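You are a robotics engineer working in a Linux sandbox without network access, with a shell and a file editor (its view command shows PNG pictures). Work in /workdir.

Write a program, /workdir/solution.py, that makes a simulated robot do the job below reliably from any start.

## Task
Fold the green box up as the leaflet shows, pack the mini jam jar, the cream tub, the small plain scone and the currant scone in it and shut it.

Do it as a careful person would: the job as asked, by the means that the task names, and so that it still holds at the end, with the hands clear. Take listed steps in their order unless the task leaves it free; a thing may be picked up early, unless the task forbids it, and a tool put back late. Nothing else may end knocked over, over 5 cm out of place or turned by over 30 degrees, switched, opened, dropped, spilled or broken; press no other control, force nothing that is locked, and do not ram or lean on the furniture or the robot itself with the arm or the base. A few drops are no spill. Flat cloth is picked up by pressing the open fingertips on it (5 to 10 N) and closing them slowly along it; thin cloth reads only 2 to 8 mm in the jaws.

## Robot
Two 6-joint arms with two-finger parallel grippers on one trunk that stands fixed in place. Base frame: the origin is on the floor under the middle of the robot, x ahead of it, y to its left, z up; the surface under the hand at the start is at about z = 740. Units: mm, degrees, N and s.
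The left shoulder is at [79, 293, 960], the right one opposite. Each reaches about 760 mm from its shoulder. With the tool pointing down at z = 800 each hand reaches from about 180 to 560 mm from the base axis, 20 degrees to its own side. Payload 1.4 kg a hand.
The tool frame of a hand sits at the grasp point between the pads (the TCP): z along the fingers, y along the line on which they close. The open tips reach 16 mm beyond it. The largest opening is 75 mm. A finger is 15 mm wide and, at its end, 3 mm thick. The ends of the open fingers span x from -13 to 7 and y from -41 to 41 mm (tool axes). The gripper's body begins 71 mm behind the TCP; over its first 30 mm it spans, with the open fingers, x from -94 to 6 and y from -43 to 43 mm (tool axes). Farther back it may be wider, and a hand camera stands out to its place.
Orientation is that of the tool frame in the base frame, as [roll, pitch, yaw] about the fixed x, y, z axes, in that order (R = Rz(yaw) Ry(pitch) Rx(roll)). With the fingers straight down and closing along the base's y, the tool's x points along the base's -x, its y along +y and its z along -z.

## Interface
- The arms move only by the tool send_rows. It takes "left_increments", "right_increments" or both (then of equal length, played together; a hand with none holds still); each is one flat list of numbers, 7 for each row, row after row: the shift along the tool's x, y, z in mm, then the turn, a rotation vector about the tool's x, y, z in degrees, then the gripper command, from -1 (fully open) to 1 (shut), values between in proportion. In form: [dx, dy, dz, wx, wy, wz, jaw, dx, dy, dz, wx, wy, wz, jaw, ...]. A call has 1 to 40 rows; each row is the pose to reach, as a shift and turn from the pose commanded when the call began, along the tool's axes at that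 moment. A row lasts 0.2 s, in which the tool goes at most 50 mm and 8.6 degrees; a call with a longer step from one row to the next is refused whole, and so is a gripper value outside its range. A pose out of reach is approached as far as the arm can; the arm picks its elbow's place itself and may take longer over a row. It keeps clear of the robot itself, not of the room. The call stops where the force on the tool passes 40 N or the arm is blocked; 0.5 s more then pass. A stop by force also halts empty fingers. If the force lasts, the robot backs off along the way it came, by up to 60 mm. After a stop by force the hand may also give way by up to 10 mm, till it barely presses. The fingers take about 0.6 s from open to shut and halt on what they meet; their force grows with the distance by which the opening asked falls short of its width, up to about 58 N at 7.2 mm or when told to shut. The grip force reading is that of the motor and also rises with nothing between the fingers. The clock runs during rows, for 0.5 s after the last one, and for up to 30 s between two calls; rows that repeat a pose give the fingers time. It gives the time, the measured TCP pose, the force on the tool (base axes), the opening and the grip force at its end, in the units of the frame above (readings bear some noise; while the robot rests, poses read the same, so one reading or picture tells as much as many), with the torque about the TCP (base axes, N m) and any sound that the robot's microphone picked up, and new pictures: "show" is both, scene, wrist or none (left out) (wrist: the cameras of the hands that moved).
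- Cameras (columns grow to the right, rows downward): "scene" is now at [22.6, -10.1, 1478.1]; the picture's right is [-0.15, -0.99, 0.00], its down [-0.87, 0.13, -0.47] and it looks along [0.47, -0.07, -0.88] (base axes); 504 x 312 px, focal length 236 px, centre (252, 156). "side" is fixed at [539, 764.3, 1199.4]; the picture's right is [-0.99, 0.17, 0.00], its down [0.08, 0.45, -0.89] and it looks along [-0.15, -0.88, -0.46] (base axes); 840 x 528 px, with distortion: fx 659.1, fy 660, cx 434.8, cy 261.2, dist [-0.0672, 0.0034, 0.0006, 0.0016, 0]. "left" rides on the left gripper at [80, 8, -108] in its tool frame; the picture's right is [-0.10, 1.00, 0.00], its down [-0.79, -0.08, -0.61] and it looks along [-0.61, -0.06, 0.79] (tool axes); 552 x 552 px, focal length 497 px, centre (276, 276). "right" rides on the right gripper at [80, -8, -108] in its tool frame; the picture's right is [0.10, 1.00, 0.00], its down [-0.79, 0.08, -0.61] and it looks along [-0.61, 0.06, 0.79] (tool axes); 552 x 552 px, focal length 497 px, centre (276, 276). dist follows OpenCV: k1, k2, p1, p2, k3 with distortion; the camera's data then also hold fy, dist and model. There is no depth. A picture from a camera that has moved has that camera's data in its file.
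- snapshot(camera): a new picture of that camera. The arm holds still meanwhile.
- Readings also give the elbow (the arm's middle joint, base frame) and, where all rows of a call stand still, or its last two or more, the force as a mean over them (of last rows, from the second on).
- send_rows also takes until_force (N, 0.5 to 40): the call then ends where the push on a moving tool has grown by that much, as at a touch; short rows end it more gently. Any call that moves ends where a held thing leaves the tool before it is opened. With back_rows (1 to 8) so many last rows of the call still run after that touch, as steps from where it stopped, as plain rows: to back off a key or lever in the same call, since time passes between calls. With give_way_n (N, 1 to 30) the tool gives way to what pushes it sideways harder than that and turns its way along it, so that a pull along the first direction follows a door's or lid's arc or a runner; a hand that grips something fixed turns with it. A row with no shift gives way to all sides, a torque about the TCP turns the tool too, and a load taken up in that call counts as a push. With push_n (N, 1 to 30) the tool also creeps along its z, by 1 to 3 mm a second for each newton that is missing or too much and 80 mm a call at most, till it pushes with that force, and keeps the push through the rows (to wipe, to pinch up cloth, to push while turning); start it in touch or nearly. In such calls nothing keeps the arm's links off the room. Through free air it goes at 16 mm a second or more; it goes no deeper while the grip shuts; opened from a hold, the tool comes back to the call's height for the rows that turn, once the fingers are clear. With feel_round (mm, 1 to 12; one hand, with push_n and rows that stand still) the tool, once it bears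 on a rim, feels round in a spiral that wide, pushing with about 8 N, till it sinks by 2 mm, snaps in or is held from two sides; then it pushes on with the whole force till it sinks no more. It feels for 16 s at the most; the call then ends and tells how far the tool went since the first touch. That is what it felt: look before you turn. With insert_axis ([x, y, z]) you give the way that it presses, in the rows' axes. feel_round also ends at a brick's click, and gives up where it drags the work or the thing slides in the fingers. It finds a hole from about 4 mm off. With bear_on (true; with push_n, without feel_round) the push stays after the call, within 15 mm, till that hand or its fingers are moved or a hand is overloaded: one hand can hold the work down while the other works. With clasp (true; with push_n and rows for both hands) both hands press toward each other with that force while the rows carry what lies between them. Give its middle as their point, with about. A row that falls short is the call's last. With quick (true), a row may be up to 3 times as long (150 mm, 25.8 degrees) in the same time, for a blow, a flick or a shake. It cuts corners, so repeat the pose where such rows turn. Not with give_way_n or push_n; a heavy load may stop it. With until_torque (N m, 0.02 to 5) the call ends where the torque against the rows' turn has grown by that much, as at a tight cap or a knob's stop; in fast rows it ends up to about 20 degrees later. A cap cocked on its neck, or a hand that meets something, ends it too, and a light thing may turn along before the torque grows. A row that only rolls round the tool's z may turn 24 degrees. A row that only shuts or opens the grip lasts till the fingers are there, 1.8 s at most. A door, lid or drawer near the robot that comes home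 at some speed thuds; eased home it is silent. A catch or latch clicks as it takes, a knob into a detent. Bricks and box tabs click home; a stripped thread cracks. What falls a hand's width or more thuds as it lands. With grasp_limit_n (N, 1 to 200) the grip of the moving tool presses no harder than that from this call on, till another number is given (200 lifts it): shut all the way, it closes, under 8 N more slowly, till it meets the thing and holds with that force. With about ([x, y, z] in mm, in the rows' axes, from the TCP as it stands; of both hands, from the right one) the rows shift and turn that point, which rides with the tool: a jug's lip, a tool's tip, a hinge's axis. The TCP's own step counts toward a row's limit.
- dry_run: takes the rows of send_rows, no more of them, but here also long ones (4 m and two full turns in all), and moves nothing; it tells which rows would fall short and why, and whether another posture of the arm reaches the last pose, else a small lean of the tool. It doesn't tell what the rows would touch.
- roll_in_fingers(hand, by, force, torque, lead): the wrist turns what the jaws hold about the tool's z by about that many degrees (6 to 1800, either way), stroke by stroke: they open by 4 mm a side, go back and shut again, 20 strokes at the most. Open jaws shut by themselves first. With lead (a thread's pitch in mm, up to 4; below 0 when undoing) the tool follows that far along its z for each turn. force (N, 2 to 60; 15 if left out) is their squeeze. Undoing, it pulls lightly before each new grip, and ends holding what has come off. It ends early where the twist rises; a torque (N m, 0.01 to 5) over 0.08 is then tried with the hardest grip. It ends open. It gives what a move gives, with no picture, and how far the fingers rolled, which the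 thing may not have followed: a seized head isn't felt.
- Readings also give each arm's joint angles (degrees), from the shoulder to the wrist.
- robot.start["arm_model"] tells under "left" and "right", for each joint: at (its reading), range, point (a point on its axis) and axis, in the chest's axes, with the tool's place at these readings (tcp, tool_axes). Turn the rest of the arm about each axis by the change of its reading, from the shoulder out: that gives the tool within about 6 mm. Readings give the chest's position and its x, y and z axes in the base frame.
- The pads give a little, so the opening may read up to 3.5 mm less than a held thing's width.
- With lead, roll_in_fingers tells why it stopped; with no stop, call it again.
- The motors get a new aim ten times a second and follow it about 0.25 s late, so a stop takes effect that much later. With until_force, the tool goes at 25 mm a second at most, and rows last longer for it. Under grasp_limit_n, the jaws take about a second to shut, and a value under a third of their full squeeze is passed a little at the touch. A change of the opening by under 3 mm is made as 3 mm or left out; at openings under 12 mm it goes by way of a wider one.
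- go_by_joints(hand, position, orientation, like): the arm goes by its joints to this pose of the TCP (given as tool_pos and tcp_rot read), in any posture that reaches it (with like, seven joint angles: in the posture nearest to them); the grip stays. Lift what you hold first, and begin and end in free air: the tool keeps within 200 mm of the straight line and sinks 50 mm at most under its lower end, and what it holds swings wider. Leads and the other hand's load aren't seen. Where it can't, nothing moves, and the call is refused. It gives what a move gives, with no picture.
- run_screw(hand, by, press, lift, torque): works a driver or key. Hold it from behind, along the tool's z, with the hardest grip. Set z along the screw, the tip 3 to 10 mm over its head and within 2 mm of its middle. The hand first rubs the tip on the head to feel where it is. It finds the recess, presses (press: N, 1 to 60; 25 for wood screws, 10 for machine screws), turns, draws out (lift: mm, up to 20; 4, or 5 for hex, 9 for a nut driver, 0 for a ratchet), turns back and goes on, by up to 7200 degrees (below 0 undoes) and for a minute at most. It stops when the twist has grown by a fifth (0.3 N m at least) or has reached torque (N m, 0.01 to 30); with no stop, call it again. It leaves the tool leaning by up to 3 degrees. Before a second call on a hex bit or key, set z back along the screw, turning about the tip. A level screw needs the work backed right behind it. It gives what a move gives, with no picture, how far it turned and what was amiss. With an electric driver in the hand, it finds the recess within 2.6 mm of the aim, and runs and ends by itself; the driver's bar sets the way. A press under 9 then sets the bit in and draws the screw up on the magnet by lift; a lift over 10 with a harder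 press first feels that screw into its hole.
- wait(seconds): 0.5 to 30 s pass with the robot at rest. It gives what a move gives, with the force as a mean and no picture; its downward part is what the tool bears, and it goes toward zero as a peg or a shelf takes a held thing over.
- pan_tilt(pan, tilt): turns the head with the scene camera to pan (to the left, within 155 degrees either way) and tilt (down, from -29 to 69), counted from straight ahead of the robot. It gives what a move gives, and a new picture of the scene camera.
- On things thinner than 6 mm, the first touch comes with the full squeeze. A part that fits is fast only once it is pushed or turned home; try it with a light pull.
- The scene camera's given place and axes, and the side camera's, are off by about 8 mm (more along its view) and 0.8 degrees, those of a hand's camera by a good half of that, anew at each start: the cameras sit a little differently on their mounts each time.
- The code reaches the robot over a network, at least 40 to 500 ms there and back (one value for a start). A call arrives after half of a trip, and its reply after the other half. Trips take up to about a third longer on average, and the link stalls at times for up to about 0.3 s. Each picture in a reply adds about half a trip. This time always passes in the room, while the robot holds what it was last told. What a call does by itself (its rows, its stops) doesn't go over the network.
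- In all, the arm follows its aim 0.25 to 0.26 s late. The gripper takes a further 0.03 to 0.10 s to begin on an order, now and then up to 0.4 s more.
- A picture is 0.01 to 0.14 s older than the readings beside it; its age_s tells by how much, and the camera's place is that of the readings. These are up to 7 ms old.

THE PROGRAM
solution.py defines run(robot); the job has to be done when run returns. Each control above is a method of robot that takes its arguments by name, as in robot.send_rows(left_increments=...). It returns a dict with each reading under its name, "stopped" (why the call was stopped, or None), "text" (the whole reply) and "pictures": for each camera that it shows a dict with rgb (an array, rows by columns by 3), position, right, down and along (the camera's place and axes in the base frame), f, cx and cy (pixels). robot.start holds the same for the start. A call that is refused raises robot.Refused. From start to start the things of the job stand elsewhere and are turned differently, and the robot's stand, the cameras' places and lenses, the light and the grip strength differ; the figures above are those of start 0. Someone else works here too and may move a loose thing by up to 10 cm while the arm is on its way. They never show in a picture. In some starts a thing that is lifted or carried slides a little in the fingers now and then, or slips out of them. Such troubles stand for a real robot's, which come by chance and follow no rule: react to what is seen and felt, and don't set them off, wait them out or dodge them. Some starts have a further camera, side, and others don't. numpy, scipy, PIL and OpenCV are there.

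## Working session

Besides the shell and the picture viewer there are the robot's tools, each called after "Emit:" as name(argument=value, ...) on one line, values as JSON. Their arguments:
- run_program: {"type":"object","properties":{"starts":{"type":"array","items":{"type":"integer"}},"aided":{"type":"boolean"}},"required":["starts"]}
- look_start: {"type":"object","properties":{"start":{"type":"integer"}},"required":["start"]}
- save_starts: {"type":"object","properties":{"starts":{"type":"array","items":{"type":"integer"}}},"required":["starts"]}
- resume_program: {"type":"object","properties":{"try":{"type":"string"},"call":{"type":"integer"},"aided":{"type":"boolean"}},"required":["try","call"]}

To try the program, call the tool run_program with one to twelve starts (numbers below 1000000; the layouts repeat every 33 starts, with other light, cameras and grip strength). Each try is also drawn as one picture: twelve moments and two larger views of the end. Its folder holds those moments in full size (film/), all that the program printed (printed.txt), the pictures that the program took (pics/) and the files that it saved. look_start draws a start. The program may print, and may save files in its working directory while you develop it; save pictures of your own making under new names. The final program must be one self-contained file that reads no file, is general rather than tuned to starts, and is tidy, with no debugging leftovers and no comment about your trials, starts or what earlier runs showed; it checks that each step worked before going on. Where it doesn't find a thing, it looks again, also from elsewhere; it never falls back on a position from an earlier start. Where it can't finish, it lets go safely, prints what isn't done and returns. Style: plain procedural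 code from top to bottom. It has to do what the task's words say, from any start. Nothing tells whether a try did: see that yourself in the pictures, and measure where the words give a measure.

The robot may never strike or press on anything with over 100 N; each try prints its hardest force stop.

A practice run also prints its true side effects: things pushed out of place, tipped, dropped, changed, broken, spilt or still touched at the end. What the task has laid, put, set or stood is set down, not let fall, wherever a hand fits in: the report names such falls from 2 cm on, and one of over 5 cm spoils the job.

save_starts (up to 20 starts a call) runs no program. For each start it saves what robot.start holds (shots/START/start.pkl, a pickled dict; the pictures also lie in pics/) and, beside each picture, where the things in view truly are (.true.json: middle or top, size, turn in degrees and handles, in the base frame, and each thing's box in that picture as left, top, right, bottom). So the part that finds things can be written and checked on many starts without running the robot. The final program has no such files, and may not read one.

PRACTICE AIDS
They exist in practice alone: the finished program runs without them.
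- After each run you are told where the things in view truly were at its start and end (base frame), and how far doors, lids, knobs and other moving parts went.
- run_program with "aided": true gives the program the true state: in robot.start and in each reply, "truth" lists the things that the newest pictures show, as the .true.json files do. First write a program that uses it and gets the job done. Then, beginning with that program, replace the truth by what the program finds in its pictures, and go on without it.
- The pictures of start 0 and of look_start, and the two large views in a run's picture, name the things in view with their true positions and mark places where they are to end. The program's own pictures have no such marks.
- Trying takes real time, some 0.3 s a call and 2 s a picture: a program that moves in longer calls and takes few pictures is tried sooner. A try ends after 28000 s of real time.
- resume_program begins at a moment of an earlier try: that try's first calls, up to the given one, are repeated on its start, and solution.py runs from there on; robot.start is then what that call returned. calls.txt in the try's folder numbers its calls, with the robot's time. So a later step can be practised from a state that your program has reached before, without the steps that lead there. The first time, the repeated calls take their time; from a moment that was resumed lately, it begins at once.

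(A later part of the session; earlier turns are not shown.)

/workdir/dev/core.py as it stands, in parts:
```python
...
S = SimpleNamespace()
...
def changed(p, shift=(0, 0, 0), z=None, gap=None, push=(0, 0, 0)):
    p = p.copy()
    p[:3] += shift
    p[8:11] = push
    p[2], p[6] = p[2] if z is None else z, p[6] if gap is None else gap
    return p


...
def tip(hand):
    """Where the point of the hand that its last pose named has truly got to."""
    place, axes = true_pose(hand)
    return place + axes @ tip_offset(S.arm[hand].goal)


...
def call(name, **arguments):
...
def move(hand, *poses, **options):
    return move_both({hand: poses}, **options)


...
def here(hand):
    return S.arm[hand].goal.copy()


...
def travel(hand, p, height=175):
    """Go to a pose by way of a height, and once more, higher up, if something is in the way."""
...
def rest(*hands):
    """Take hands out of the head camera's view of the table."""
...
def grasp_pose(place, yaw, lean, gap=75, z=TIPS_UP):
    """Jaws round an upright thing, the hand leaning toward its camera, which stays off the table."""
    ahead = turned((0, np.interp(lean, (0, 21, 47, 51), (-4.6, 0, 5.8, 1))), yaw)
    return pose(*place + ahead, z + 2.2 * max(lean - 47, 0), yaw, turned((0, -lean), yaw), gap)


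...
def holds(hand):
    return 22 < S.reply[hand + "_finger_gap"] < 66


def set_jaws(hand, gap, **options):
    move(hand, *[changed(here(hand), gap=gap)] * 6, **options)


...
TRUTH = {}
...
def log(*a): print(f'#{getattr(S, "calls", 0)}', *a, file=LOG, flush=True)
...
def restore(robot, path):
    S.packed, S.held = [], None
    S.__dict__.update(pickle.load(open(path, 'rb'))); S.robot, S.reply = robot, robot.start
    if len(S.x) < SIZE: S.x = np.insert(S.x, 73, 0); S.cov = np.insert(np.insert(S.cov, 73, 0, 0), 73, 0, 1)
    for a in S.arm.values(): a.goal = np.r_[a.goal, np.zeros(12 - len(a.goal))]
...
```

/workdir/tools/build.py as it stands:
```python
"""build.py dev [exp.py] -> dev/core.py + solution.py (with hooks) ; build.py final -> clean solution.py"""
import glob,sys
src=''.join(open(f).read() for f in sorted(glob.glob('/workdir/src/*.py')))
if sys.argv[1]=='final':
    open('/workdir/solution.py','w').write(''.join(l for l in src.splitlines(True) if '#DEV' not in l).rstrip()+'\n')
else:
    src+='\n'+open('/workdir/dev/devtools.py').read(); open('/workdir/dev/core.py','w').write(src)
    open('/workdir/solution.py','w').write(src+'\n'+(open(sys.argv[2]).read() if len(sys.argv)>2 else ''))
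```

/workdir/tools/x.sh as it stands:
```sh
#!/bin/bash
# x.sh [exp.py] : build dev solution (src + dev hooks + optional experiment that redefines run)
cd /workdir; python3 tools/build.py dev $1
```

Emit:
resume_program(try="102_start664", call=369, aided=true)

```text
start 664: the program ran to its end; ended at 845 s after 35 calls; force stops 0; side effects: tea fruit broken; picture: runs/105_start664/film.png
truly, at the start (base frame, mm): green box middle [445.0, 59.0, 741.0], turned -79.0 degrees; mini jam jar middle [374.0, -241.0, 761.0], turned 53.0 degrees; green box inside top [449.0, 60.0, 743.0], turned -79.0 degrees; cream tub middle [462.0, -248.0, 757.0], turned -144.0 degrees; small plain scone middle [606.0, 343.0, 758.0], turned 78.0 degrees; currant scone middle [445.0, 377.0, 758.0], turned -150.0 degrees; green box right front ear middle [377.0, -83.0, 741.0], turned to -0.0 degrees (shut 90.0, open 0.0); green box front wall middle [353.0, 42.0, 741.0], turned to 0.0 degrees (shut 90.0, open 0.0); green box right outer wall middle [470.0, -75.0, 741.0], turned to 0.0 degrees (shut 90.0, open 0.0); green box right wall top middle [477.0, -111.0, 741.0], turned to 0.0 degrees (shut 90.0, open 0.0); green box right inner wall middle [484.0, -146.0, 741.0], turned to 0.0 degrees (shut 90.0, open 0.0); green box left front ear middle [330.0, 168.0, 741.0], turned to -0.0 degrees (shut 90.0, open 0.0); green box left inner wall middle [407.0, 264.0, 741.0], turned to 0.0 degrees (shut 90.0, open 0.0); green box left wall top middle [414.0, 229.0, 741.0], turned to 0.0 degrees (shut 90.0, open 0.0); green box left outer wall middle [420.0, 194.0, 741.0], turned to 0.0 degrees (shut 90.0, open 0.0); green box right back ear middle [560.0, -49.0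, 741.0], turned to 0.0 degrees (shut 90.0, open 0.0)
truly, at the end (base frame, mm): green box middle [376.0, 11.0, 741.0], turned -90.0 degrees; mini jam jar middle [399.0, 51.0, 764.0], turned 101.0 degrees; green box inside top [380.0, 11.0, 743.0], turned -90.0 degrees; cream tub middle [398.0, -11.0, 760.0], turned -153.0 degrees; small plain scone middle [606.0, 343.0, 758.0], turned 78.0 degrees; currant scone middle [510.0, 420.0, 758.0], turned -148.0 degrees; gingerbread chimney middle [449.0, 537.0, 784.0], turned -90.0 degrees; pointed fir biscuit middle [399.0, 572.0, 791.0], turned -90.0 degrees; striped candy cane middle [349.0, 534.0, 786.0], turned -90.0 degrees; gingerbread roof panel middle [499.0, 620.0, 798.0], turned -90.0 degrees; slotted biscuit stand middle [449.0, 620.0, 751.0], turned -90.0 degrees; doorway gable middle [549.0, 620.0, 815.0], turned -90.0 degrees; gingerbread side wall middle [449.0, 651.0, 784.0], turned -90.0 degrees; green box left lid wing middle [440.0, 128.0, 868.0], turned to 0.0 degrees (shut 90.0, open 0.0); green box left outer wall middle [376.0, 115.0, 775.0], turned to 89.6 degrees (shut 90.0, open 0.0); green box left wall top middle [376.0, 112.0, 808.0], turned to 81.1 degrees (shut 90.0, open 0.0)
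truly, parts that move: green box right front ear turns from 90 (shut) to 0 (open) degrees: -0 at the start, -0 to -0 on the way, -0 at the end; green box front wall turns from 90 (shut) to 0 (open) degrees: 0 at the start, 0 to 0 on the way, 0 at the end; green box right outer wall turns from 90 (shut) to 0 (open) degrees: 0 at the start, 0 to 0 on the way, 0 at the end; green box right wall top turns from 90 (shut) to 0 (open) degrees: 0 at the start, 0 to 0 on the way, 0 at the end; green box right inner wall turns from 90 (shut) to 0 (open) degrees: 0 at the start, 0 to 0 on the way, 0 at the end; green box left front ear turns from 90 (shut) to 0 (open) degrees: -0 at the start, -0 to -0 on the way, -0 at the end; green box left inner wall turns from 90 (shut) to 0 (open) degrees: 0 at the start, 0 to 0 on the way, 0 at the end; green box left wall top turns from 90 (shut) to 0 (open) degrees: 0 at the start, 0 to 81.1 on the way, 81.1 at the end
```

```bash
cd /workdir && cut -c1-200 runs/105_start664/log.txt; grep -n "scone" runs/079_start2/log.txt | cut -c1-160
```

```text
#373 closed 2 gap 40.7 4.7 [([509.0, 420.0, 758.0], 0, [49.0, 49.0, 36.0])] []
#376 closed 3 gap 43.2 1.7 [([509.0, 420.0, 758.0], 0, [49.0, 49.0, 36.0])] []
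#379 closed 4 gap 41.4 3.6 [([509.0, 420.0, 758.0], 0, [49.0, 49.0, 36.0])] []
#382 closed 5 gap 41.4 3.3 [([509.0, 420.0, 758.0], 0, [49.0, 49.0, 36.0])] []
#385 closed 6 gap 40.0 5.3 [([509.0, 420.0, 758.0], 0, [49.0, 49.0, 36.0])] []
#388 closed 7 gap 39.2 5.5 [([509.0, 420.0, 758.0], 0, [49.0, 49.0, 36.0])] []
#391 closed 8 gap 37.4 6.1 [([509.0, 420.0, 758.0], 0, [49.0, 49.0, 36.0])] []
#394 closed 9 gap 36.4 7.3 [([510.0, 420.0, 758.0], 0, [49.0, 49.0, 36.0])] []
#397 closed 10 gap 36.4 6.4 [([510.0, 420.0, 758.0], 0, [49.0, 49.0, 36.0])] []
#400 closed 12 gap 35.3 13.6 [([510.0, 420.0, 758.0], 0, [49.0, 49.0, 36.0])] []
#403 closed 4 gap 35.6 3.5 [([510.0, 420.0, 758.0], 0, [49.0, 49.0, 36.0])] []
1:#307 spotted {'jar': array([424., 396.]), 'tub': array([422., 519.]), 'first scone': array([-466.,  303.]), 'second scone': array([-197.,  659.])} []
4:#308 grasp second scone 4.5 left -10 44
5:#310 close second scone [array([-0.1,  2. ])] [array([-197. ,  661.1])]
6:#312 close second scone [array([0. , 2.6])] [array([-197. ,  663.7])]
7:#314 closed second scone l tip [-188.8  282.5   10.7] err [ 0.2  0.  -1.3] F [-0.1 -1.6  0.7] gap 41.9 
8:#318 put second scone l tip [-48.   29.3  14.5] err [-2.   0.2  0.5] F [ 0.2 -1.5  1.8] gap 34.2 
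10:#323 spotted {'jar': array([425., 397.]), 'tub': array([422., 519.]), 'first scone': array([-467.,  303.])} []
19:#339 spotted {'tub': array([422., 519.]), 'first scone': array([-467.,  303.])} []
29:#357 spotted {'first scone': array([-467.,  303.])} []
32:#358 grasp first scone 2.6 left 54 24
33:#360 close first scone [array([0.8, 4.3])] [array([-466.1,  307.3])]
34:#362 close first scone [array([-1.5, -1.7])] [array([-467.6,  305.6])]
35:#364 closed first scone l tip [-459.4  -66.8   11.4] err [ 1.1 -0.8 -0.6] F [-0.1 -0.6  3. ] gap 41.9 
36:#368 put first scone l tip [-16.1 -22.3  11.9] err [-1.1 -0.9 -2.1] F [-1.8 -1.5  1.1] gap 41.8 
```

```bash
cd /workdir && cat > exp/e21.py <<'EOF'
def show(tag):
    log(tag, 'gap', S.reply['left_finger_gap'], S.reply['left_grasp_force'], 'zerr', round(tip('left')[2] - here('left')[2], 1))
def run(robot):
    restore(robot, '/workdir/runs/102_start664/packed2.pkl')
    name, hand = 'first scone', 'left'
    S.things[name] = np.array([-414.5, 520.3])
    for k, floor in enumerate((3, 2, 1, 3, 3, 3, 3, 99, 99, 99, 99, 99, 99)):
        call('snapshot', camera='scene')
        c = [t['centre'] for n, t in TRUTH.items() if 'currant' in n]
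        if c: S.things[name] = np.array([-c[0][1] + 5.5, c[0][0] + 10.5])
        p = grasp_pose(S.things[name], 14, 24)
        travel(hand, changed(p, z=58), 100); move(hand, p, step=12)
        set_jaws(hand, 0, grasp_limit_n=4); show(f'--- closed, floor {floor}')
        g = max(S.reply['left_finger_gap'] - floor, 0)
        move(hand, changed(p, z=58, gap=g), step=12); show('lifted')
        q = grasp_pose(np.array([-250., 380]), 14, 24)
        for r in (changed(q, z=60, gap=g), changed(p, z=60, gap=g), changed(p, z=11, gap=g)):
            move(hand, r, step=15); show('')
            if not holds(hand): break
        set_jaws(hand, 75, grasp_limit_n=200); move(hand, changed(here(hand), z=60)); rest()
EOF
tools/x.sh exp/e21.py
```

```text
(no output)
```

Emit:
resume_program(try="102_start664", call=369, aided=true)

```text
start 664: the program ran to its end; ended at 1125 s after 145 calls; force stops 0; side effects: none; picture: runs/106_start664/film.png
truly, at the start (base frame, mm): green box middle [445.0, 59.0, 741.0], turned -79.0 degrees; mini jam jar middle [374.0, -241.0, 761.0], turned 53.0 degrees; green box inside top [449.0, 60.0, 743.0], turned -79.0 degrees; cream tub middle [462.0, -248.0, 757.0], turned -144.0 degrees; small plain scone middle [606.0, 343.0, 758.0], turned 78.0 degrees; currant scone middle [445.0, 377.0, 758.0], turned -150.0 degrees; green box right front ear middle [377.0, -83.0, 741.0], turned to -0.0 degrees (shut 90.0, open 0.0); green box front wall middle [353.0, 42.0, 741.0], turned to 0.0 degrees (shut 90.0, open 0.0); green box right outer wall middle [470.0, -75.0, 741.0], turned to 0.0 degrees (shut 90.0, open 0.0); green box right wall top middle [477.0, -111.0, 741.0], turned to 0.0 degrees (shut 90.0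, open 0.0); green box right inner wall middle [484.0, -146.0, 741.0], turned to 0.0 degrees (shut 90.0, open 0.0); green box left front ear middle [330.0, 168.0, 741.0], turned to -0.0 degrees (shut 90.0, open 0.0); green box left inner wall middle [407.0, 264.0, 741.0], turned to 0.0 degrees (shut 90.0, open 0.0); green box left wall top middle [414.0, 229.0, 741.0], turned to 0.0 degrees (shut 90.0, open 0.0); green box left outer wall middle [420.0, 194.0, 741.0], turned to 0.0 degrees (shut 90.0, open 0.0); green box right back ear middle [560.0, -49.0, 741.0], turned to 0.0 degrees (shut 90.0, open 0.0)
truly, at the end (base frame, mm): green box middle [376.0, 11.0, 741.0], turned -90.0 degrees; mini jam jar middle [399.0, 51.0, 764.0], turned 101.0 degrees; green box inside top [380.0, 11.0, 743.0], turned -90.0 degrees; cream tub middle [398.0, -11.0, 760.0], turned -153.0 degrees; small plain scone middle [606.0, 343.0, 758.0], turned 78.0 degrees; currant scone middle [497.0, 448.0, 758.0], turned -155.0 degrees; striped candy cane middle [349.0, 534.0, 786.0], turned -90.0 degrees; pointed fir biscuit middle [399.0, 572.0, 791.0], turned -90.0 degrees; gingerbread chimney middle [449.0, 537.0, 784.0], turned -90.0 degrees; gingerbread fence middle [349.0, 618.0, 770.0], turned -90.0 degrees; flat-topped fir biscuit middle [399.0, 668.0, 785.0], turned -90.0 degrees; gingerbread side wall middle [449.0, 651.0, 784.0], turned -90.0 degrees; green box left lid wing middle [440.0, 128.0, 868.0], turned to 0.0 degrees (shut 90.0, open 0.0); gingerbread roof panel middle [499.0, 620.0, 798.0], turned -90.0 degrees; red door biscuit middle [349.0, 701.0, 777.0], turned -90.0 degrees; slotted biscuit stand middle [449.0, 620.0, 751.0], turned -90.0 degrees
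truly, parts that move: green box right front ear turns from 90 (shut) to 0 (open) degrees: -0 at the start, -0 to -0 on the way, -0 at the end; green box front wall turns from 90 (shut) to 0 (open) degrees: 0 at the start, 0 to 88.9 on the way, 88.9 at the end; green box right outer wall turns from 90 (shut) to 0 (open) degrees: 0 at the start, 0 to 0 on the way, 0 at the end; green box right wall top turns from 90 (shut) to 0 (open) degrees: 0 at the start, 0 to 0 on the way, 0 at the end; green box right inner wall turns from 90 (shut) to 0 (open) degrees: 0 at the start, 0 to 0 on the way, 0 at the end; green box left front ear turns from 90 (shut) to 0 (open) degrees: -0 at the start, -0 to -0 on the way, -0 at the end; green box left inner wall turns from 90 (shut) to 0 (open) degrees: 0 at the start, 0 to 98.2 on the way, 98.2 at the end; green box left wall top turns from 90 (shut) to 0 (open) degrees: 0 at the start, 0 to 81.1 on the way, 81.1 at the end
```

```bash
cd /workdir && cut -c1-100 runs/106_start664/log.txt | sed 's/^#[0-9]* //' | tr '\n' '|' | sed 's/---/\n/g'
```

```text
 closed, floor 3 gap 42.1 3.4 zerr -2.2|lifted gap 42.1 3.3 zerr -4.1| gap 42.1 2.5 zerr -0.8| gap 42.1 3.4 zerr -0.5| gap 42.1 2.7 zerr -0.7|
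 closed, floor 2 gap 42.1 2.9 zerr -1.2|lifted gap 42.1 3.1 zerr -2.0| gap 42.1 3.0 zerr -1.2| gap 42.1 3.0 zerr -0.9| gap 42.1 3.2 zerr -0.6|
 closed, floor 1 gap 42.1 3.4 zerr -0.2|lifted gap 42.1 3.0 zerr -1.9| gap 42.1 3.3 zerr -0.6| gap 42.1 2.8 zerr 0.3| gap 41.8 2.2 zerr 0.8|
 closed, floor 3 gap 40.3 4.9 zerr -0.9|lifted gap 40.3 5.1 zerr -3.1| gap 40.3 5.0 zerr -1.6| gap 40.3 4.9 zerr -1.0| gap 40.3 4.9 zerr 0.0|
 closed, floor 3 gap 41.8 2.7 zerr -2.2|lifted gap 41.8 3.3 zerr -3.4| gap 41.8 3.2 zerr -0.8| gap 41.8 2.8 zerr -0.2| gap 41.8 2.4 zerr 0.0|
 closed, floor 3 gap 41.0 3.8 zerr -1.4|lifted gap 41.0 3.8 zerr -2.9| gap 41.0 3.6 zerr -0.5| gap 41.0 3.6 zerr -0.8| gap 41.0 3.3 zerr -0.3|
 closed, floor 3 gap 41.0 2.9 zerr -1.3|lifted gap 41.0 3.2 zerr -3.2| gap 41.0 3.6 zerr -0.3| gap 41.0 3.3 zerr -0.8| gap 41.0 3.2 zerr -0.1|
 closed, floor 99 gap 41.8 3.0 zerr -2.9|lifted gap 41.8 2.2 zerr -1.7| gap 41.8 3.2 zerr -1.8| gap 41.8 3.6 zerr 0.4| gap 41.8 3.0 zerr -0.4|
 closed, floor 99 gap 41.0 3.8 zerr -1.9|lifted gap 40.7 3.4 zerr -2.8| gap 40.7 3.4 zerr -1.1| gap 40.7 3.3 zerr 0.1| gap 40.7 3.9 zerr 0.7|
 closed, floor 99 gap 41.8 2.4 zerr -2.5|lifted gap 41.4 3.0 zerr -2.1| gap 41.4 3.4 zerr -0.6| gap 41.4 3.1 zerr -0.4| gap 41.4 3.0 zerr -0.7|
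 closed, floor 99 gap 41.4 3.2 zerr -3.3|lifted gap 41.4 3.3 zerr -3.2| gap 41.4 3.5 zerr -1.0| gap 41.4 3.1 zerr 0.5| gap 41.4 3.0 zerr 0.2|
 closed, floor 99 gap 41.8 3.1 zerr -3.5|lifted gap 41.8 3.1 zerr -3.7| gap 41.8 2.2 zerr -0.6| gap 41.8 3.1 zerr 0.4| gap 41.8 2.9 zerr -2.1|
 closed, floor 99 gap 41.4 3.2 zerr -3.2|lifted gap 41.4 2.9 zerr -3.7| gap 41.4 3.1 zerr -0.9| gap 41.4 3.3 zerr 0.2| gap 41.4 2.9 zerr -1.2|
```

```bash
cd /workdir && wc -l src/*.py && cat src/f_carry.py
```

```text
   55 src/a_base.py
  243 src/b_model.py
  267 src/c_move.py
  251 src/d_see.py
  128 src/e_find.py
  491 src/f_carry.py
  517 src/g_fold.py
  289 src/h_shut.py
 2241 total
# ---------------------------------------------------------------- going about and looking

HEAD_TILT, HEAD_PANS = 58, (0, 18, -18)


def eased(hand, p):
    """The pose, leant toward the hand's shoulder as far as its reach asks."""
    way = S.arm[hand].links[0][:2] - p[:2]
    for extra in range(0, 60, 5):
        leant = p.copy()
        leant[4:6] += extra * way / np.linalg.norm(way)
        if reaches(hand, leant, margin=6):
            return leant
    return p


def route(hand, p, height):
    """Poses that lead up to a height, across, and down to a pose."""
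    start, end = (changed(q, z=max(q[2], height)) for q in (here(hand), p))
    count = int(np.linalg.norm(end[:3] - start[:3]) / 80) + 2
    return [eased(hand, q) for q in np.linspace(start, end, count)] + [p]


def travel(hand, p, height=175):
    """Go to a pose by way of a height, and once more, higher up, if something is in the way."""
    for extra in (0, 60):
        went = move(hand, *route(hand, p, height + extra), step=40, spin=7, again=False)
        if went or np.linalg.norm(tip(hand) - p[:3]) < 20:
            return
    raise Failed(f"the {hand} hand's way is barred")


def rest_pose(hand):
    return pose(SIDE[hand] * 415, 280, 280, 0, (0, -30), 75)


def rest(*hands):
    """Take hands out of the head camera's view of the table."""
    hands = [hand for hand in hands or HANDS if np.linalg.norm((here(hand) - rest_pose(hand))[:3]) > 30]
    if hands:
        move_both({hand: route(hand, rest_pose(hand), 175) for hand in hands}, step=40, spin=7, again=False)
    for hand in hands:
        if S.arm[hand].unsure:
            travel(hand, rest_pose(hand))
            jump(hand, rest_pose(hand))


def viewpoint(hand, target, height, yaw, lean=(0, 0), sight=(-78, 0, 124)):
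    """A pose, with the fingertips at a height, from which a hand's camera sees a point."""
    way, best = S.arm[hand].links[0][:2] - target[:2], None
    for extra in range(0, 55, 5):
        p = pose(*target, yaw, lean + extra * way / np.linalg.norm(way), 75)
        axes = tool_pose(p)[1]
        ray = axes @ sight
        eye = target + ray * (height - target[2] + (axes @ (78, 0, -124))[2]) / ray[2]
        p[:3] = eye + axes @ (-78, 0, 124)
        joints, margin = joints_for(hand, p)
        if ray[2] < -30 and margin > 7:
            best = p
            if joints[2] > 50:
                break
    return best


def head_shot(pan):
    """A picture by the head camera, which is turned aside for it if a pan is given."""
    if pan:
        call("pan_tilt", pan=pan, tilt=HEAD_TILT)
    shot = take("scene")
    if pan:
        call("pan_tilt", pan=0, tilt=HEAD_TILT)
    return shot


def look_from(hand, point, height, yaw, lean):
    """Correct the estimate by a hand's look at a point of the blank. The yaw is for the right hand.
    Returns whether the picture fitted."""
    s = SIDE[hand]
    p = viewpoint(hand, on_box(pose(*point))[:3], height, s * yaw, np.multiply(lean, (s, 1)))
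    if p is None:
        return False
    travel(hand, p, max(130, height))
    shot = take(hand)
    if not S.arm[hand].mounted:
        fit_fingertips(shot)
    return fit_box(shot)


def locate_blank():
    """Find the flat blank with the head camera."""
    rest()
    for pan in HEAD_PANS:
        shot = head_shot(pan)
        score, box = find_blank(shot)
        if score > 0.5:
            expect(BOX, box, [8, 8, 2], afresh=True)
            fit_box(shot)
            S.x[BOX.stop - 1] = wrap(S.x[BOX][2])
            compare()  #DEV
            return shot
    raise Failed("the flat box is not to be seen")


def calibrate():
    """Learn the arms' errors from pictures of the flat blank in several postures."""
    views = ((0, 20, 150, 0, (0, 0)), (60, -25, 110, 70, (0, 0)), (110, 15, 100, 0, (20, -10)),
             (0, -35, 90, 100, (0, -15)), (80, 105, 100, -30, (10, -25)))
    for hand, s in SIDE.items():
        for _ in range(3):
            locate_blank()
            seen = [look_from(hand, (*turned((s * x, y), -S.x[BOX][2]) + (0, 45), 0), height, yaw, lean)
                    for x, y, height, yaw, lean in views]
            compare()  #DEV
            if sum(seen) > 1:
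                break
        else:
            raise Failed(f"the {hand} hand's camera does not find the box")


# ---------------------------------------------------------------- picking and placing

TIPS_UP = 12


def square(middle, half, cell):
    steps = np.arange(-half, half + cell, cell)
    return middle + np.stack(np.meshgrid(steps, steps), -1)


def spot_all(shot, places, names):
    """Note where the named things stand. Returns the names of those that did not show plainly."""
    missing = []
    for kind in KINDS:
        wanted = [name for name in names if THINGS[name] == kind]
        before = [S.things[name] for name in wanted if name in S.things]
        others = [S.things[name] for name in S.things if THINGS[name] == kind and name not in wanted]
        found = spot_things(shot, kind, places, 0.44, before) if wanted else []
        found = [p for p in found if all(np.linalg.norm(p - q) > 35 for q in others)][:len(wanted)]
        while found:
            name, k = min(((name, k) for name in wanted for k in range(len(found))),
                          key=lambda pair: np.linalg.norm(S.things.get(pair[0], 0) - found[pair[1]]))
            S.things[name] = found.pop(k)
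            wanted.remove(name)
        missing += wanted
    log("spotted", {n: S.things[n].round() for n in names if n not in missing}, missing)  #DEV
    return missing


def search_view(hand, place):
    """A pose from which a hand's camera looks down on a place from high above everything, if there is one."""
    out = place - S.arm[hand].links[0][:2]
    p = viewpoint(hand, np.r_[place, 30], 265, np.degrees(np.arctan2(-out[0], out[1])), sight=(-45, 0, 124))
    return p if p is not None and crowding(hand, p, None) < 1 else None


def find_things(names):
    """Find things with the head camera. The hands' cameras look for those that do not show: where they
    last were, where the head sees something like them, and then all over the table."""
    rest()
    shot = take("scene")
    missing = spot_all(shot, TABLE, names)
    hints = [S.things[name] for name in missing if name in S.things]
    hints += [p for name in missing for p in spot_things(shot, THINGS[name], TABLE, 0.15)
              if all(np.linalg.norm(p - q) > 35 for q in S.things.values())]
    for place in hints + [np.array([x, y]) for x in (-520, -320, -110, 110, 320, 480) for y in (280, 440, 600)]:
        hand = "left" if place[0] < 0 else "right"
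        view = search_view(hand, place) if missing else None
        if view is not None:
            rest(OTHER[hand])
            travel(hand, view, 280)
            missing = spot_all(take(hand), square(place, 240, 3), missing)
    if missing:
        raise Failed(f"the {missing[0]} is not to be seen")
    rest()


def spot_closely(hand, name):
    """Where a thing stands by a hand's camera, if that is near where it is thought to be."""
    found = spot_things(take(hand), THINGS[name], square(S.things[name], 135, 1.5), 0.3, shyness=0.3)
    others = [S.things[other] for other in S.things if other != name]
    found = [p for p in found if abs(p - S.things[name]).max() < 60
             and all(np.linalg.norm(p - q) > 25 for q in others)]
    log("close", name, [p - S.things[name] for p in found], found)  #DEV
    return found[0] if found else None


def still_there(hand, name):
    """Whether a hand's camera sees a thing just where it was."""
    places = square(S.things[name], 105, 1.5)
    fit, away = thing_scores(take(hand), THINGS[name], places)[0], np.linalg.norm(places - S.things[name], axis=2)
    log("there", name, round(fit[away < 5].max(), 2), round(fit[away < 30].max(), 2))  #DEV
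    return fit[away < 5].max() > 0.66 * max(fit[away < 30].max(), 0.45)


def grasp_pose(place, yaw, lean, gap=75, z=TIPS_UP):
    """Jaws round an upright thing, the hand leaning toward its camera, which stays off the table."""
    ahead = turned((0, np.interp(lean, (0, 21, 47, 51), (-4.6, 0, 5.8, 1))), yaw)
    return pose(*place + ahead, z + 2.2 * max(lean - 47, 0), yaw, turned((0, -lean), yaw), gap)


def crowding(hand, p, name):
    """By how many mm a hand in a pose comes too near to anything but the named thing."""
    joints, margin = joints_for(hand, p)
    if margin < 5 or not reaches(hand, changed(p, (0, 0, 50))):
        return np.inf
    spheres = body_spheres(hand, joints, p[6])
    centres, radii = spheres[:-7, :3], spheres[:-7, 3]
    if platform_room(spheres) < 12 or (spheres[:, 0] + spheres[:, 3]).max() > S.table_end - 15:
        return np.inf
    gaps = [np.hypot(np.maximum(room(S.air_room, centres), 0), np.maximum(centres[:, 2] - 145, 0)) - 12]
    gaps += [np.hypot(np.maximum(np.linalg.norm(centres[:, :2] - place, axis=1) - 26, 0),
                      np.maximum(centres[:, 2] - 42, 0)) - 6
             for other, place in S.things.items() if other != name]
    if crease("back") > 45:
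        local = np.c_[turned(spheres[:, :2] - S.x[BOX][:2], -S.x[BOX][2]), spheres[:, 2]]
        for middle, half in (((0, 0, 0), (110, 65, 70)), ((0, 65, 0), (150, 8, 250))):
            gaps.append(np.linalg.norm(np.maximum(abs(local - middle) - half, 0), axis=1) - 8)
    return sum(max((spheres[:len(gap), 3] - gap).max(), 0) for gap in gaps)


def best_grasp(name, place, hands, leans):
    """Cost, hand, yaw and lean of the best way to hold a thing at a place."""
    options = []
    for hand in hands:
        out = place - S.arm[hand].links[0][:2]
        heading = np.degrees(np.arctan2(-out[0], out[1]))
        options += [(crowding(hand, grasp_pose(place, heading + twist, lean), name) + abs(twist) / 20
                     + abs(lean - 22) / 15 + 4 * max(lean - 47, 0) + np.linalg.norm(out) / 200, hand, heading + twist, lean)
                    for twist in (0, 20, -20, 45, -45, 70, -70, 90, -90) for lean in leans]
    return min(options)


def holds(hand):
    return 22 < S.reply[hand + "_finger_gap"] < 66


def set_jaws(hand, gap, **options):
    move(hand, *[changed(here(hand), gap=gap)] * 6, **options)


def grip(hand, name, p):
    """Go down round a thing, if it is still there, and lift it. Returns whether it came along."""
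    travel(hand, changed(p, z=58), 100)
    if not still_there(hand, name):
        return False
    move(hand, p, step=12)
    if tip(hand)[2] < p[2] + 8:
        set_jaws(hand, 0, grasp_limit_n=KINDS[THINGS[name]][3])
        state(hand, "closed " + name)  #DEV
        move(hand, changed(p, z=58, gap=0), step=12)
        if holds(hand):
            S.held = hand, name, p
            return True
    set_jaws(hand, 75, grasp_limit_n=200)
    return False


def pick(name, hands, leans):
    """Take a thing up, looking for it anew if it has gone. Returns the hand and its lean, or None
    if these hands and leans do not get at it."""
    for _ in range(7):
        cost, hand, yaw, lean = best_grasp(name, S.things[name], hands, leans)
        log("grasp", name, round(cost, 1), hand, round(yaw), lean)  #DEV
        if np.isinf(cost):
            return None
        rest(OTHER[hand])
        view = viewpoint(hand, np.r_[S.things[name], 30], 150, yaw, sight=(-45, 0, 124))
        travel(hand, grasp_pose(S.things[name], yaw, lean, z=62) if view is None else view)
        place = spot_closely(hand, name)
        if place is not None:
            S.things[name], p = place, grasp_pose(place, yaw, lean)
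            if crowding(hand, p, name) > cost + 5:
                continue
            if grip(hand, name, p):
                return hand, lean
        find_things([name])
    raise Failed(f"the {name} could not be picked up")


def bring(hand, *poses, step=22):
    """Take the held thing through poses. Returns whether it is still in the jaws."""
    if holds(hand):
        move(hand, *[changed(p, gap=0) for p in poses], step=step, spin=5)
    return holds(hand)


def carry(hand, name, p):
    """Carry the held thing to above a pose, no higher than need be."""
    for height in (66, 100, 160):
        poses = route(hand, changed(p, z=height), height)
        if all(crowding(hand, changed(q, gap=50), name) < 8 for q in poses[1:-2]):
            break
    return bring(hand, *poses)


def set_down(hand, name, *poses):
    """Lower the held thing through poses and open the jaws. Returns whether it came along."""
    bring(hand, *poses[:-1], changed(poses[-1], 12 * Z), step=12)
    arrived = bring(hand, changed(poses[-1], -Z), step=4)
    state(hand, "put " + name)  #DEV
    set_jaws(hand, 2 * KINDS[THINGS[name]][0] + 10, grasp_limit_n=200)
    S.held = None
    move(hand, eased(hand, changed(here(hand), z=max(here(hand)[2], 60))), step=20)
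    return arrived


# ---------------------------------------------------------------- making room

OUTLINE = EDGE_POINT[EDGE_CUT][::3, :2]
# Where leaning grippers come low while they fold: half width, and from and to in y.
WORK_ZONES = ((395, -100, 110), (330, -175, 215), (200, -260, 500))
# For each stage of the folding: whether the lid still lies low, the box's best and least distance
# from the robot, the turns that it may have, and the discs about it (x, y, radius) that have to be free.
STAGES = {
    "sides": (False, 388, 378, [0], ((-315, 20, 90), (315, 20, 90), (147, 110, 10), (87, 130, 10), (0, 130, 10))),
    "left ears": (True, 388, 388, [0], ((-270, 110, 45),)),
    "first ear": (True, 400, 320, [0, -10, -20], ((200, 145, 20), (250, 155, 20), (320, 135, 15))),
    "front wall": (True, 400, 395, [0], ()),
}


def blank_crowding(box, margin):
    """How badly the flat blank fits at a place."""
    points = turned(OUTLINE, box[2]) + box[:2]
    return (np.sum(np.maximum(margin - room(S.air_room, points), 0) ** 2)
            + np.sum(np.maximum(PLATFORM_Y - points[:, 1], 0) ** 2))


def choose_sites():
    """A place for each stage of the folding. They differ only as far as a cramped table asks."""
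    S.sites, last = {}, 0
    for stage, (lid_low, best, nearest, turns, discs) in STAGES.items():
        def cost(site):
            lack = [max(radius - room(S.air_room, site[:2] + turned(spot, site[2])), 0) for *spot, radius in discs]
            return (lid_low * blank_crowding(site, 28) + 8 * np.sum(np.square(lack))
                    + 0.1 * (site[0] - last) ** 2 + 0.5 * (site[1] - best) ** 2 + 60 * abs(site[2]))

        S.sites[stage] = min((np.array([x, y, yaw], float) for x in range(-240, 101, 5)
                              for y in range(best, nearest - 1, -5) for yaw in turns), key=cost)
        last = S.sites[stage][0]


def next_stage(box, site):
    """Where to drag the blank next on its way to a site."""
    def rubbing(step, margin):
        return sum(blank_crowding(box + step * share, margin) for share in (0.5, 1, (1, 1, 0.5), (0.6, 0.6, 1)))

    way = np.r_[site[:2] - box[:2], wrap(site[2] - box[2])]
    stages = max(np.linalg.norm(way[:2]) / 60, abs(way[2]) / 16)
    if stages < 0.35 or stages < 1 and rubbing(way, 15) < 30:
        return box + way
    way /= max(np.ceil(stages), 2)
    shifts = [np.array([x, y, 0]) for x in range(-48, 49, 12) for y in range(-48, 49, 12)]
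    return box + way + min(shifts, key=lambda shift: shift @ shift + rubbing(way + shift, 32))


def in_the_way(site, margin):
    """The cells of the table's map that the blank crosses on its way to a site or that the folding needs."""
    box, cells = S.x[BOX], on_blank(TABLE, S.x[BOX], margin + 30)
    for _ in range(14):
        box = next_stage(box, site)
        cells |= on_blank(TABLE, box, margin + 35)
    for stage, (lid_low, *_) in STAGES.items():
        x, y = turned(TABLE - S.sites[stage][:2], -S.sites[stage][2]).transpose(2, 0, 1)
        for half, near, far in WORK_ZONES[lid_low:]:
            cells |= (abs(x) < half + margin) & (y > near - margin) & (y < far + margin)
    return cells


def parking_place(name, tolls, hand, lean):
    """Cost, place and pose of the best place to which a hand with this lean can bring a thing."""
    places = TABLE[::3, ::3].reshape(-1, 2)
    costs = np.linalg.norm(places - S.things[name], axis=1) / 20 + tolls[::3, ::3].ravel()
    costs += 5 * np.maximum(50 - room(S.floor_room, places), 0) + np.maximum(100 - room(S.air_room, places), 0)
    span = np.linalg.norm(places - S.arm[hand].links[0][:2], axis=1)
    costs += np.maximum(span - 455 - 4.5 * lean, 0) + np.maximum(span - 540, 0) / 10 + np.maximum(340 - places[:, 1], 0)
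    for other in S.things.keys() - {name}:
        costs += 3 * np.maximum(110 - np.linalg.norm(places - S.things[other], axis=1), 0)
    best = np.inf, None, None
    for k in np.argsort(costs)[:240:6]:
        if costs[k] < best[0] - 4:
            cost, _, yaw, _ = best_grasp(name, places[k], [hand], [lean])
            if cost + costs[k] < best[0]:
                best = cost + costs[k], places[k], grasp_pose(places[k], yaw, lean)
    return best


def park(name, tolls):
    """Move a thing to a better place. The tolls tell how bad each cell of the table's map is."""
    for _ in range(5):
        grasps = [best_grasp(name, S.things[name], [hand], [lean])
                  for hand in HANDS for lean in (5, 14, 22, 32, 42, 47, 51)]
        plans = [(cost, hand, lean, *parking_place(name, tolls, hand, lean))
                 for cost, hand, _, lean in grasps if cost < min(grasps)[0] + 12]
        _, hand, lean, cost, place, p = min(plans, key=lambda plan: plan[0] + plan[3], default=[None] * 6)
        if place is None:
            raise Failed(f"the {name} cannot be moved out of the way")
        if pick(name, [hand], [lean]):
            log("park", name, place, np.round(cost), lean)  #DEV
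            carry(hand, name, p)
            if set_down(hand, name, p):
                S.things[name] = place
                return
            find_things([name])
    raise Failed(f"the {name} could not be moved")


def clear_site(site):
    """Move the things that are in the way of the folding. If there is no room on a thing's own side,
    it goes to the middle, and from there with the other hand."""
    for _ in range(10):
        find_things(THINGS)
        needed = in_the_way(site, 0)
        names = [name for name in THINGS if room(1.0 * needed, S.things[name]) > 0.5]
        if not names:
            return
        name = min(names, key=lambda n: best_grasp(n, S.things[n], HANDS, (22, 42))[0])
        middle = (abs(TABLE[..., 0]) < 20) & (abs(S.things[name][0]) > 80)
        park(name, np.where(middle, 20, 1000 * in_the_way(site, 18)))
    raise Failed("there is no room to fold the box")


def stroke(hand, a, b):
    """Poses at either end of a pressing fingertip's way between two points, or None where it has no room."""
    s = SIDE[hand]
    for yaw, out, ahead in ((0, 25, 0), (0, 20, -25), (90, 0, -25), (90, 0, 15)):
        ends = [eased(hand, pose(*q, 3, s * yaw, (s * out, ahead))) for q in (a, b)]
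        if all(q[1] > S.table_front + 25 and crowding(hand, q, None) < 12
               and platform_room(hand_spheres(hand, changed(q, (0, -25, -35)))) > 10 for q in ends):
            return ends
    return None


def drag(goal):
    """Slide the blank with a pressing fingertip of each hand. It follows them only in part, and turns
    with them only if they are far apart."""
    box = S.x[BOX].copy()
    first, last = box - 0.2 * (goal - box), box + (goal - box) * (1.05, 1.05, 1.4)
    ways = [[turned(spot, q[2]) + q[:2] for q in (first, last)]
            for spot in ((-165, 0), (165, 0), (0, 195), (0, -65), (-60, 70), (60, 70))]
    pairs = [(left, right) for left in ways for right in ways if min(right[k][0] - left[k][0] for k in (0, 1)) > 60]
    for left, right in sorted(pairs, key=lambda pair: -np.linalg.norm(pair[0][0] - pair[1][0])):
        pair = {"left": stroke("left", *left), "right": stroke("right", *right)}
        if all(pair.values()) and all(hands_apart(a, b) > 15 for a, b in zip(*pair.values())):
            break
    else:
        raise Failed("the hands do not reach the flat box")
    log("pair", [q[0][:6].round() for q in pair.values()])  #DEV
    move_both({hand: route(hand, changed(a, z=12), 120) for hand, (a, b) in pair.items()}, step=35, spin=7)
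    move_both({hand: [a, changed(a, push=-7 * Z)] for hand, (a, b) in pair.items()}, step=8)
    pull = {hand: 3.5 * (b - a)[:3] / max(np.linalg.norm((b - a)[:3]), 10) - 7 * Z for hand, (a, b) in pair.items()}
    count = int(max(np.linalg.norm((b - a)[:3]) for a, b in pair.values()) / 9) + 2
    move_both({hand: [changed(q, push=pull[hand]) for q in np.linspace(a, b, count)] + [changed(b, push=-7 * Z)]
               for hand, (a, b) in pair.items()}, step=12)
    move_both({hand: [b, changed(b, z=40)] for hand, (a, b) in pair.items()}, step=15)
    log("dragged", box, "->", goal)  #DEV


def bring_blank(site):
    """Drag the blank to the site, with its lid away from the robot."""
    for attempt in range(22):
        locate_blank()
        slack = 1 + attempt // 8
        if np.linalg.norm(S.x[BOX][:2] - site[:2]) < 9 * slack and abs(S.x[BOX][2] - site[2]) < 3 * slack:
            return
        clear_site(site)
        drag(next_stage(S.x[BOX], site))
    raise Failed("the flat box could not be slid into place")


def get_ready():
    """Look round, learn the arms' errors, and lay the blank out with room about it."""
    for hand in HANDS:
        jump(hand, rest_pose(hand))
    call("pan_tilt", pan=0, tilt=HEAD_TILT)
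    calibrate()
    shot = locate_blank()
    spot_all(shot, TABLE, THINGS)
    map_room(shot)
    find_things(THINGS)
    map_room(shot)
    choose_sites()
    site = S.sites["first ear"]
    log("site", S.sites)  #DEV
    save("cal")  #DEV
    bring_blank(site)
    calibrate()
    bring_blank(site)
    clear_site(site)
```

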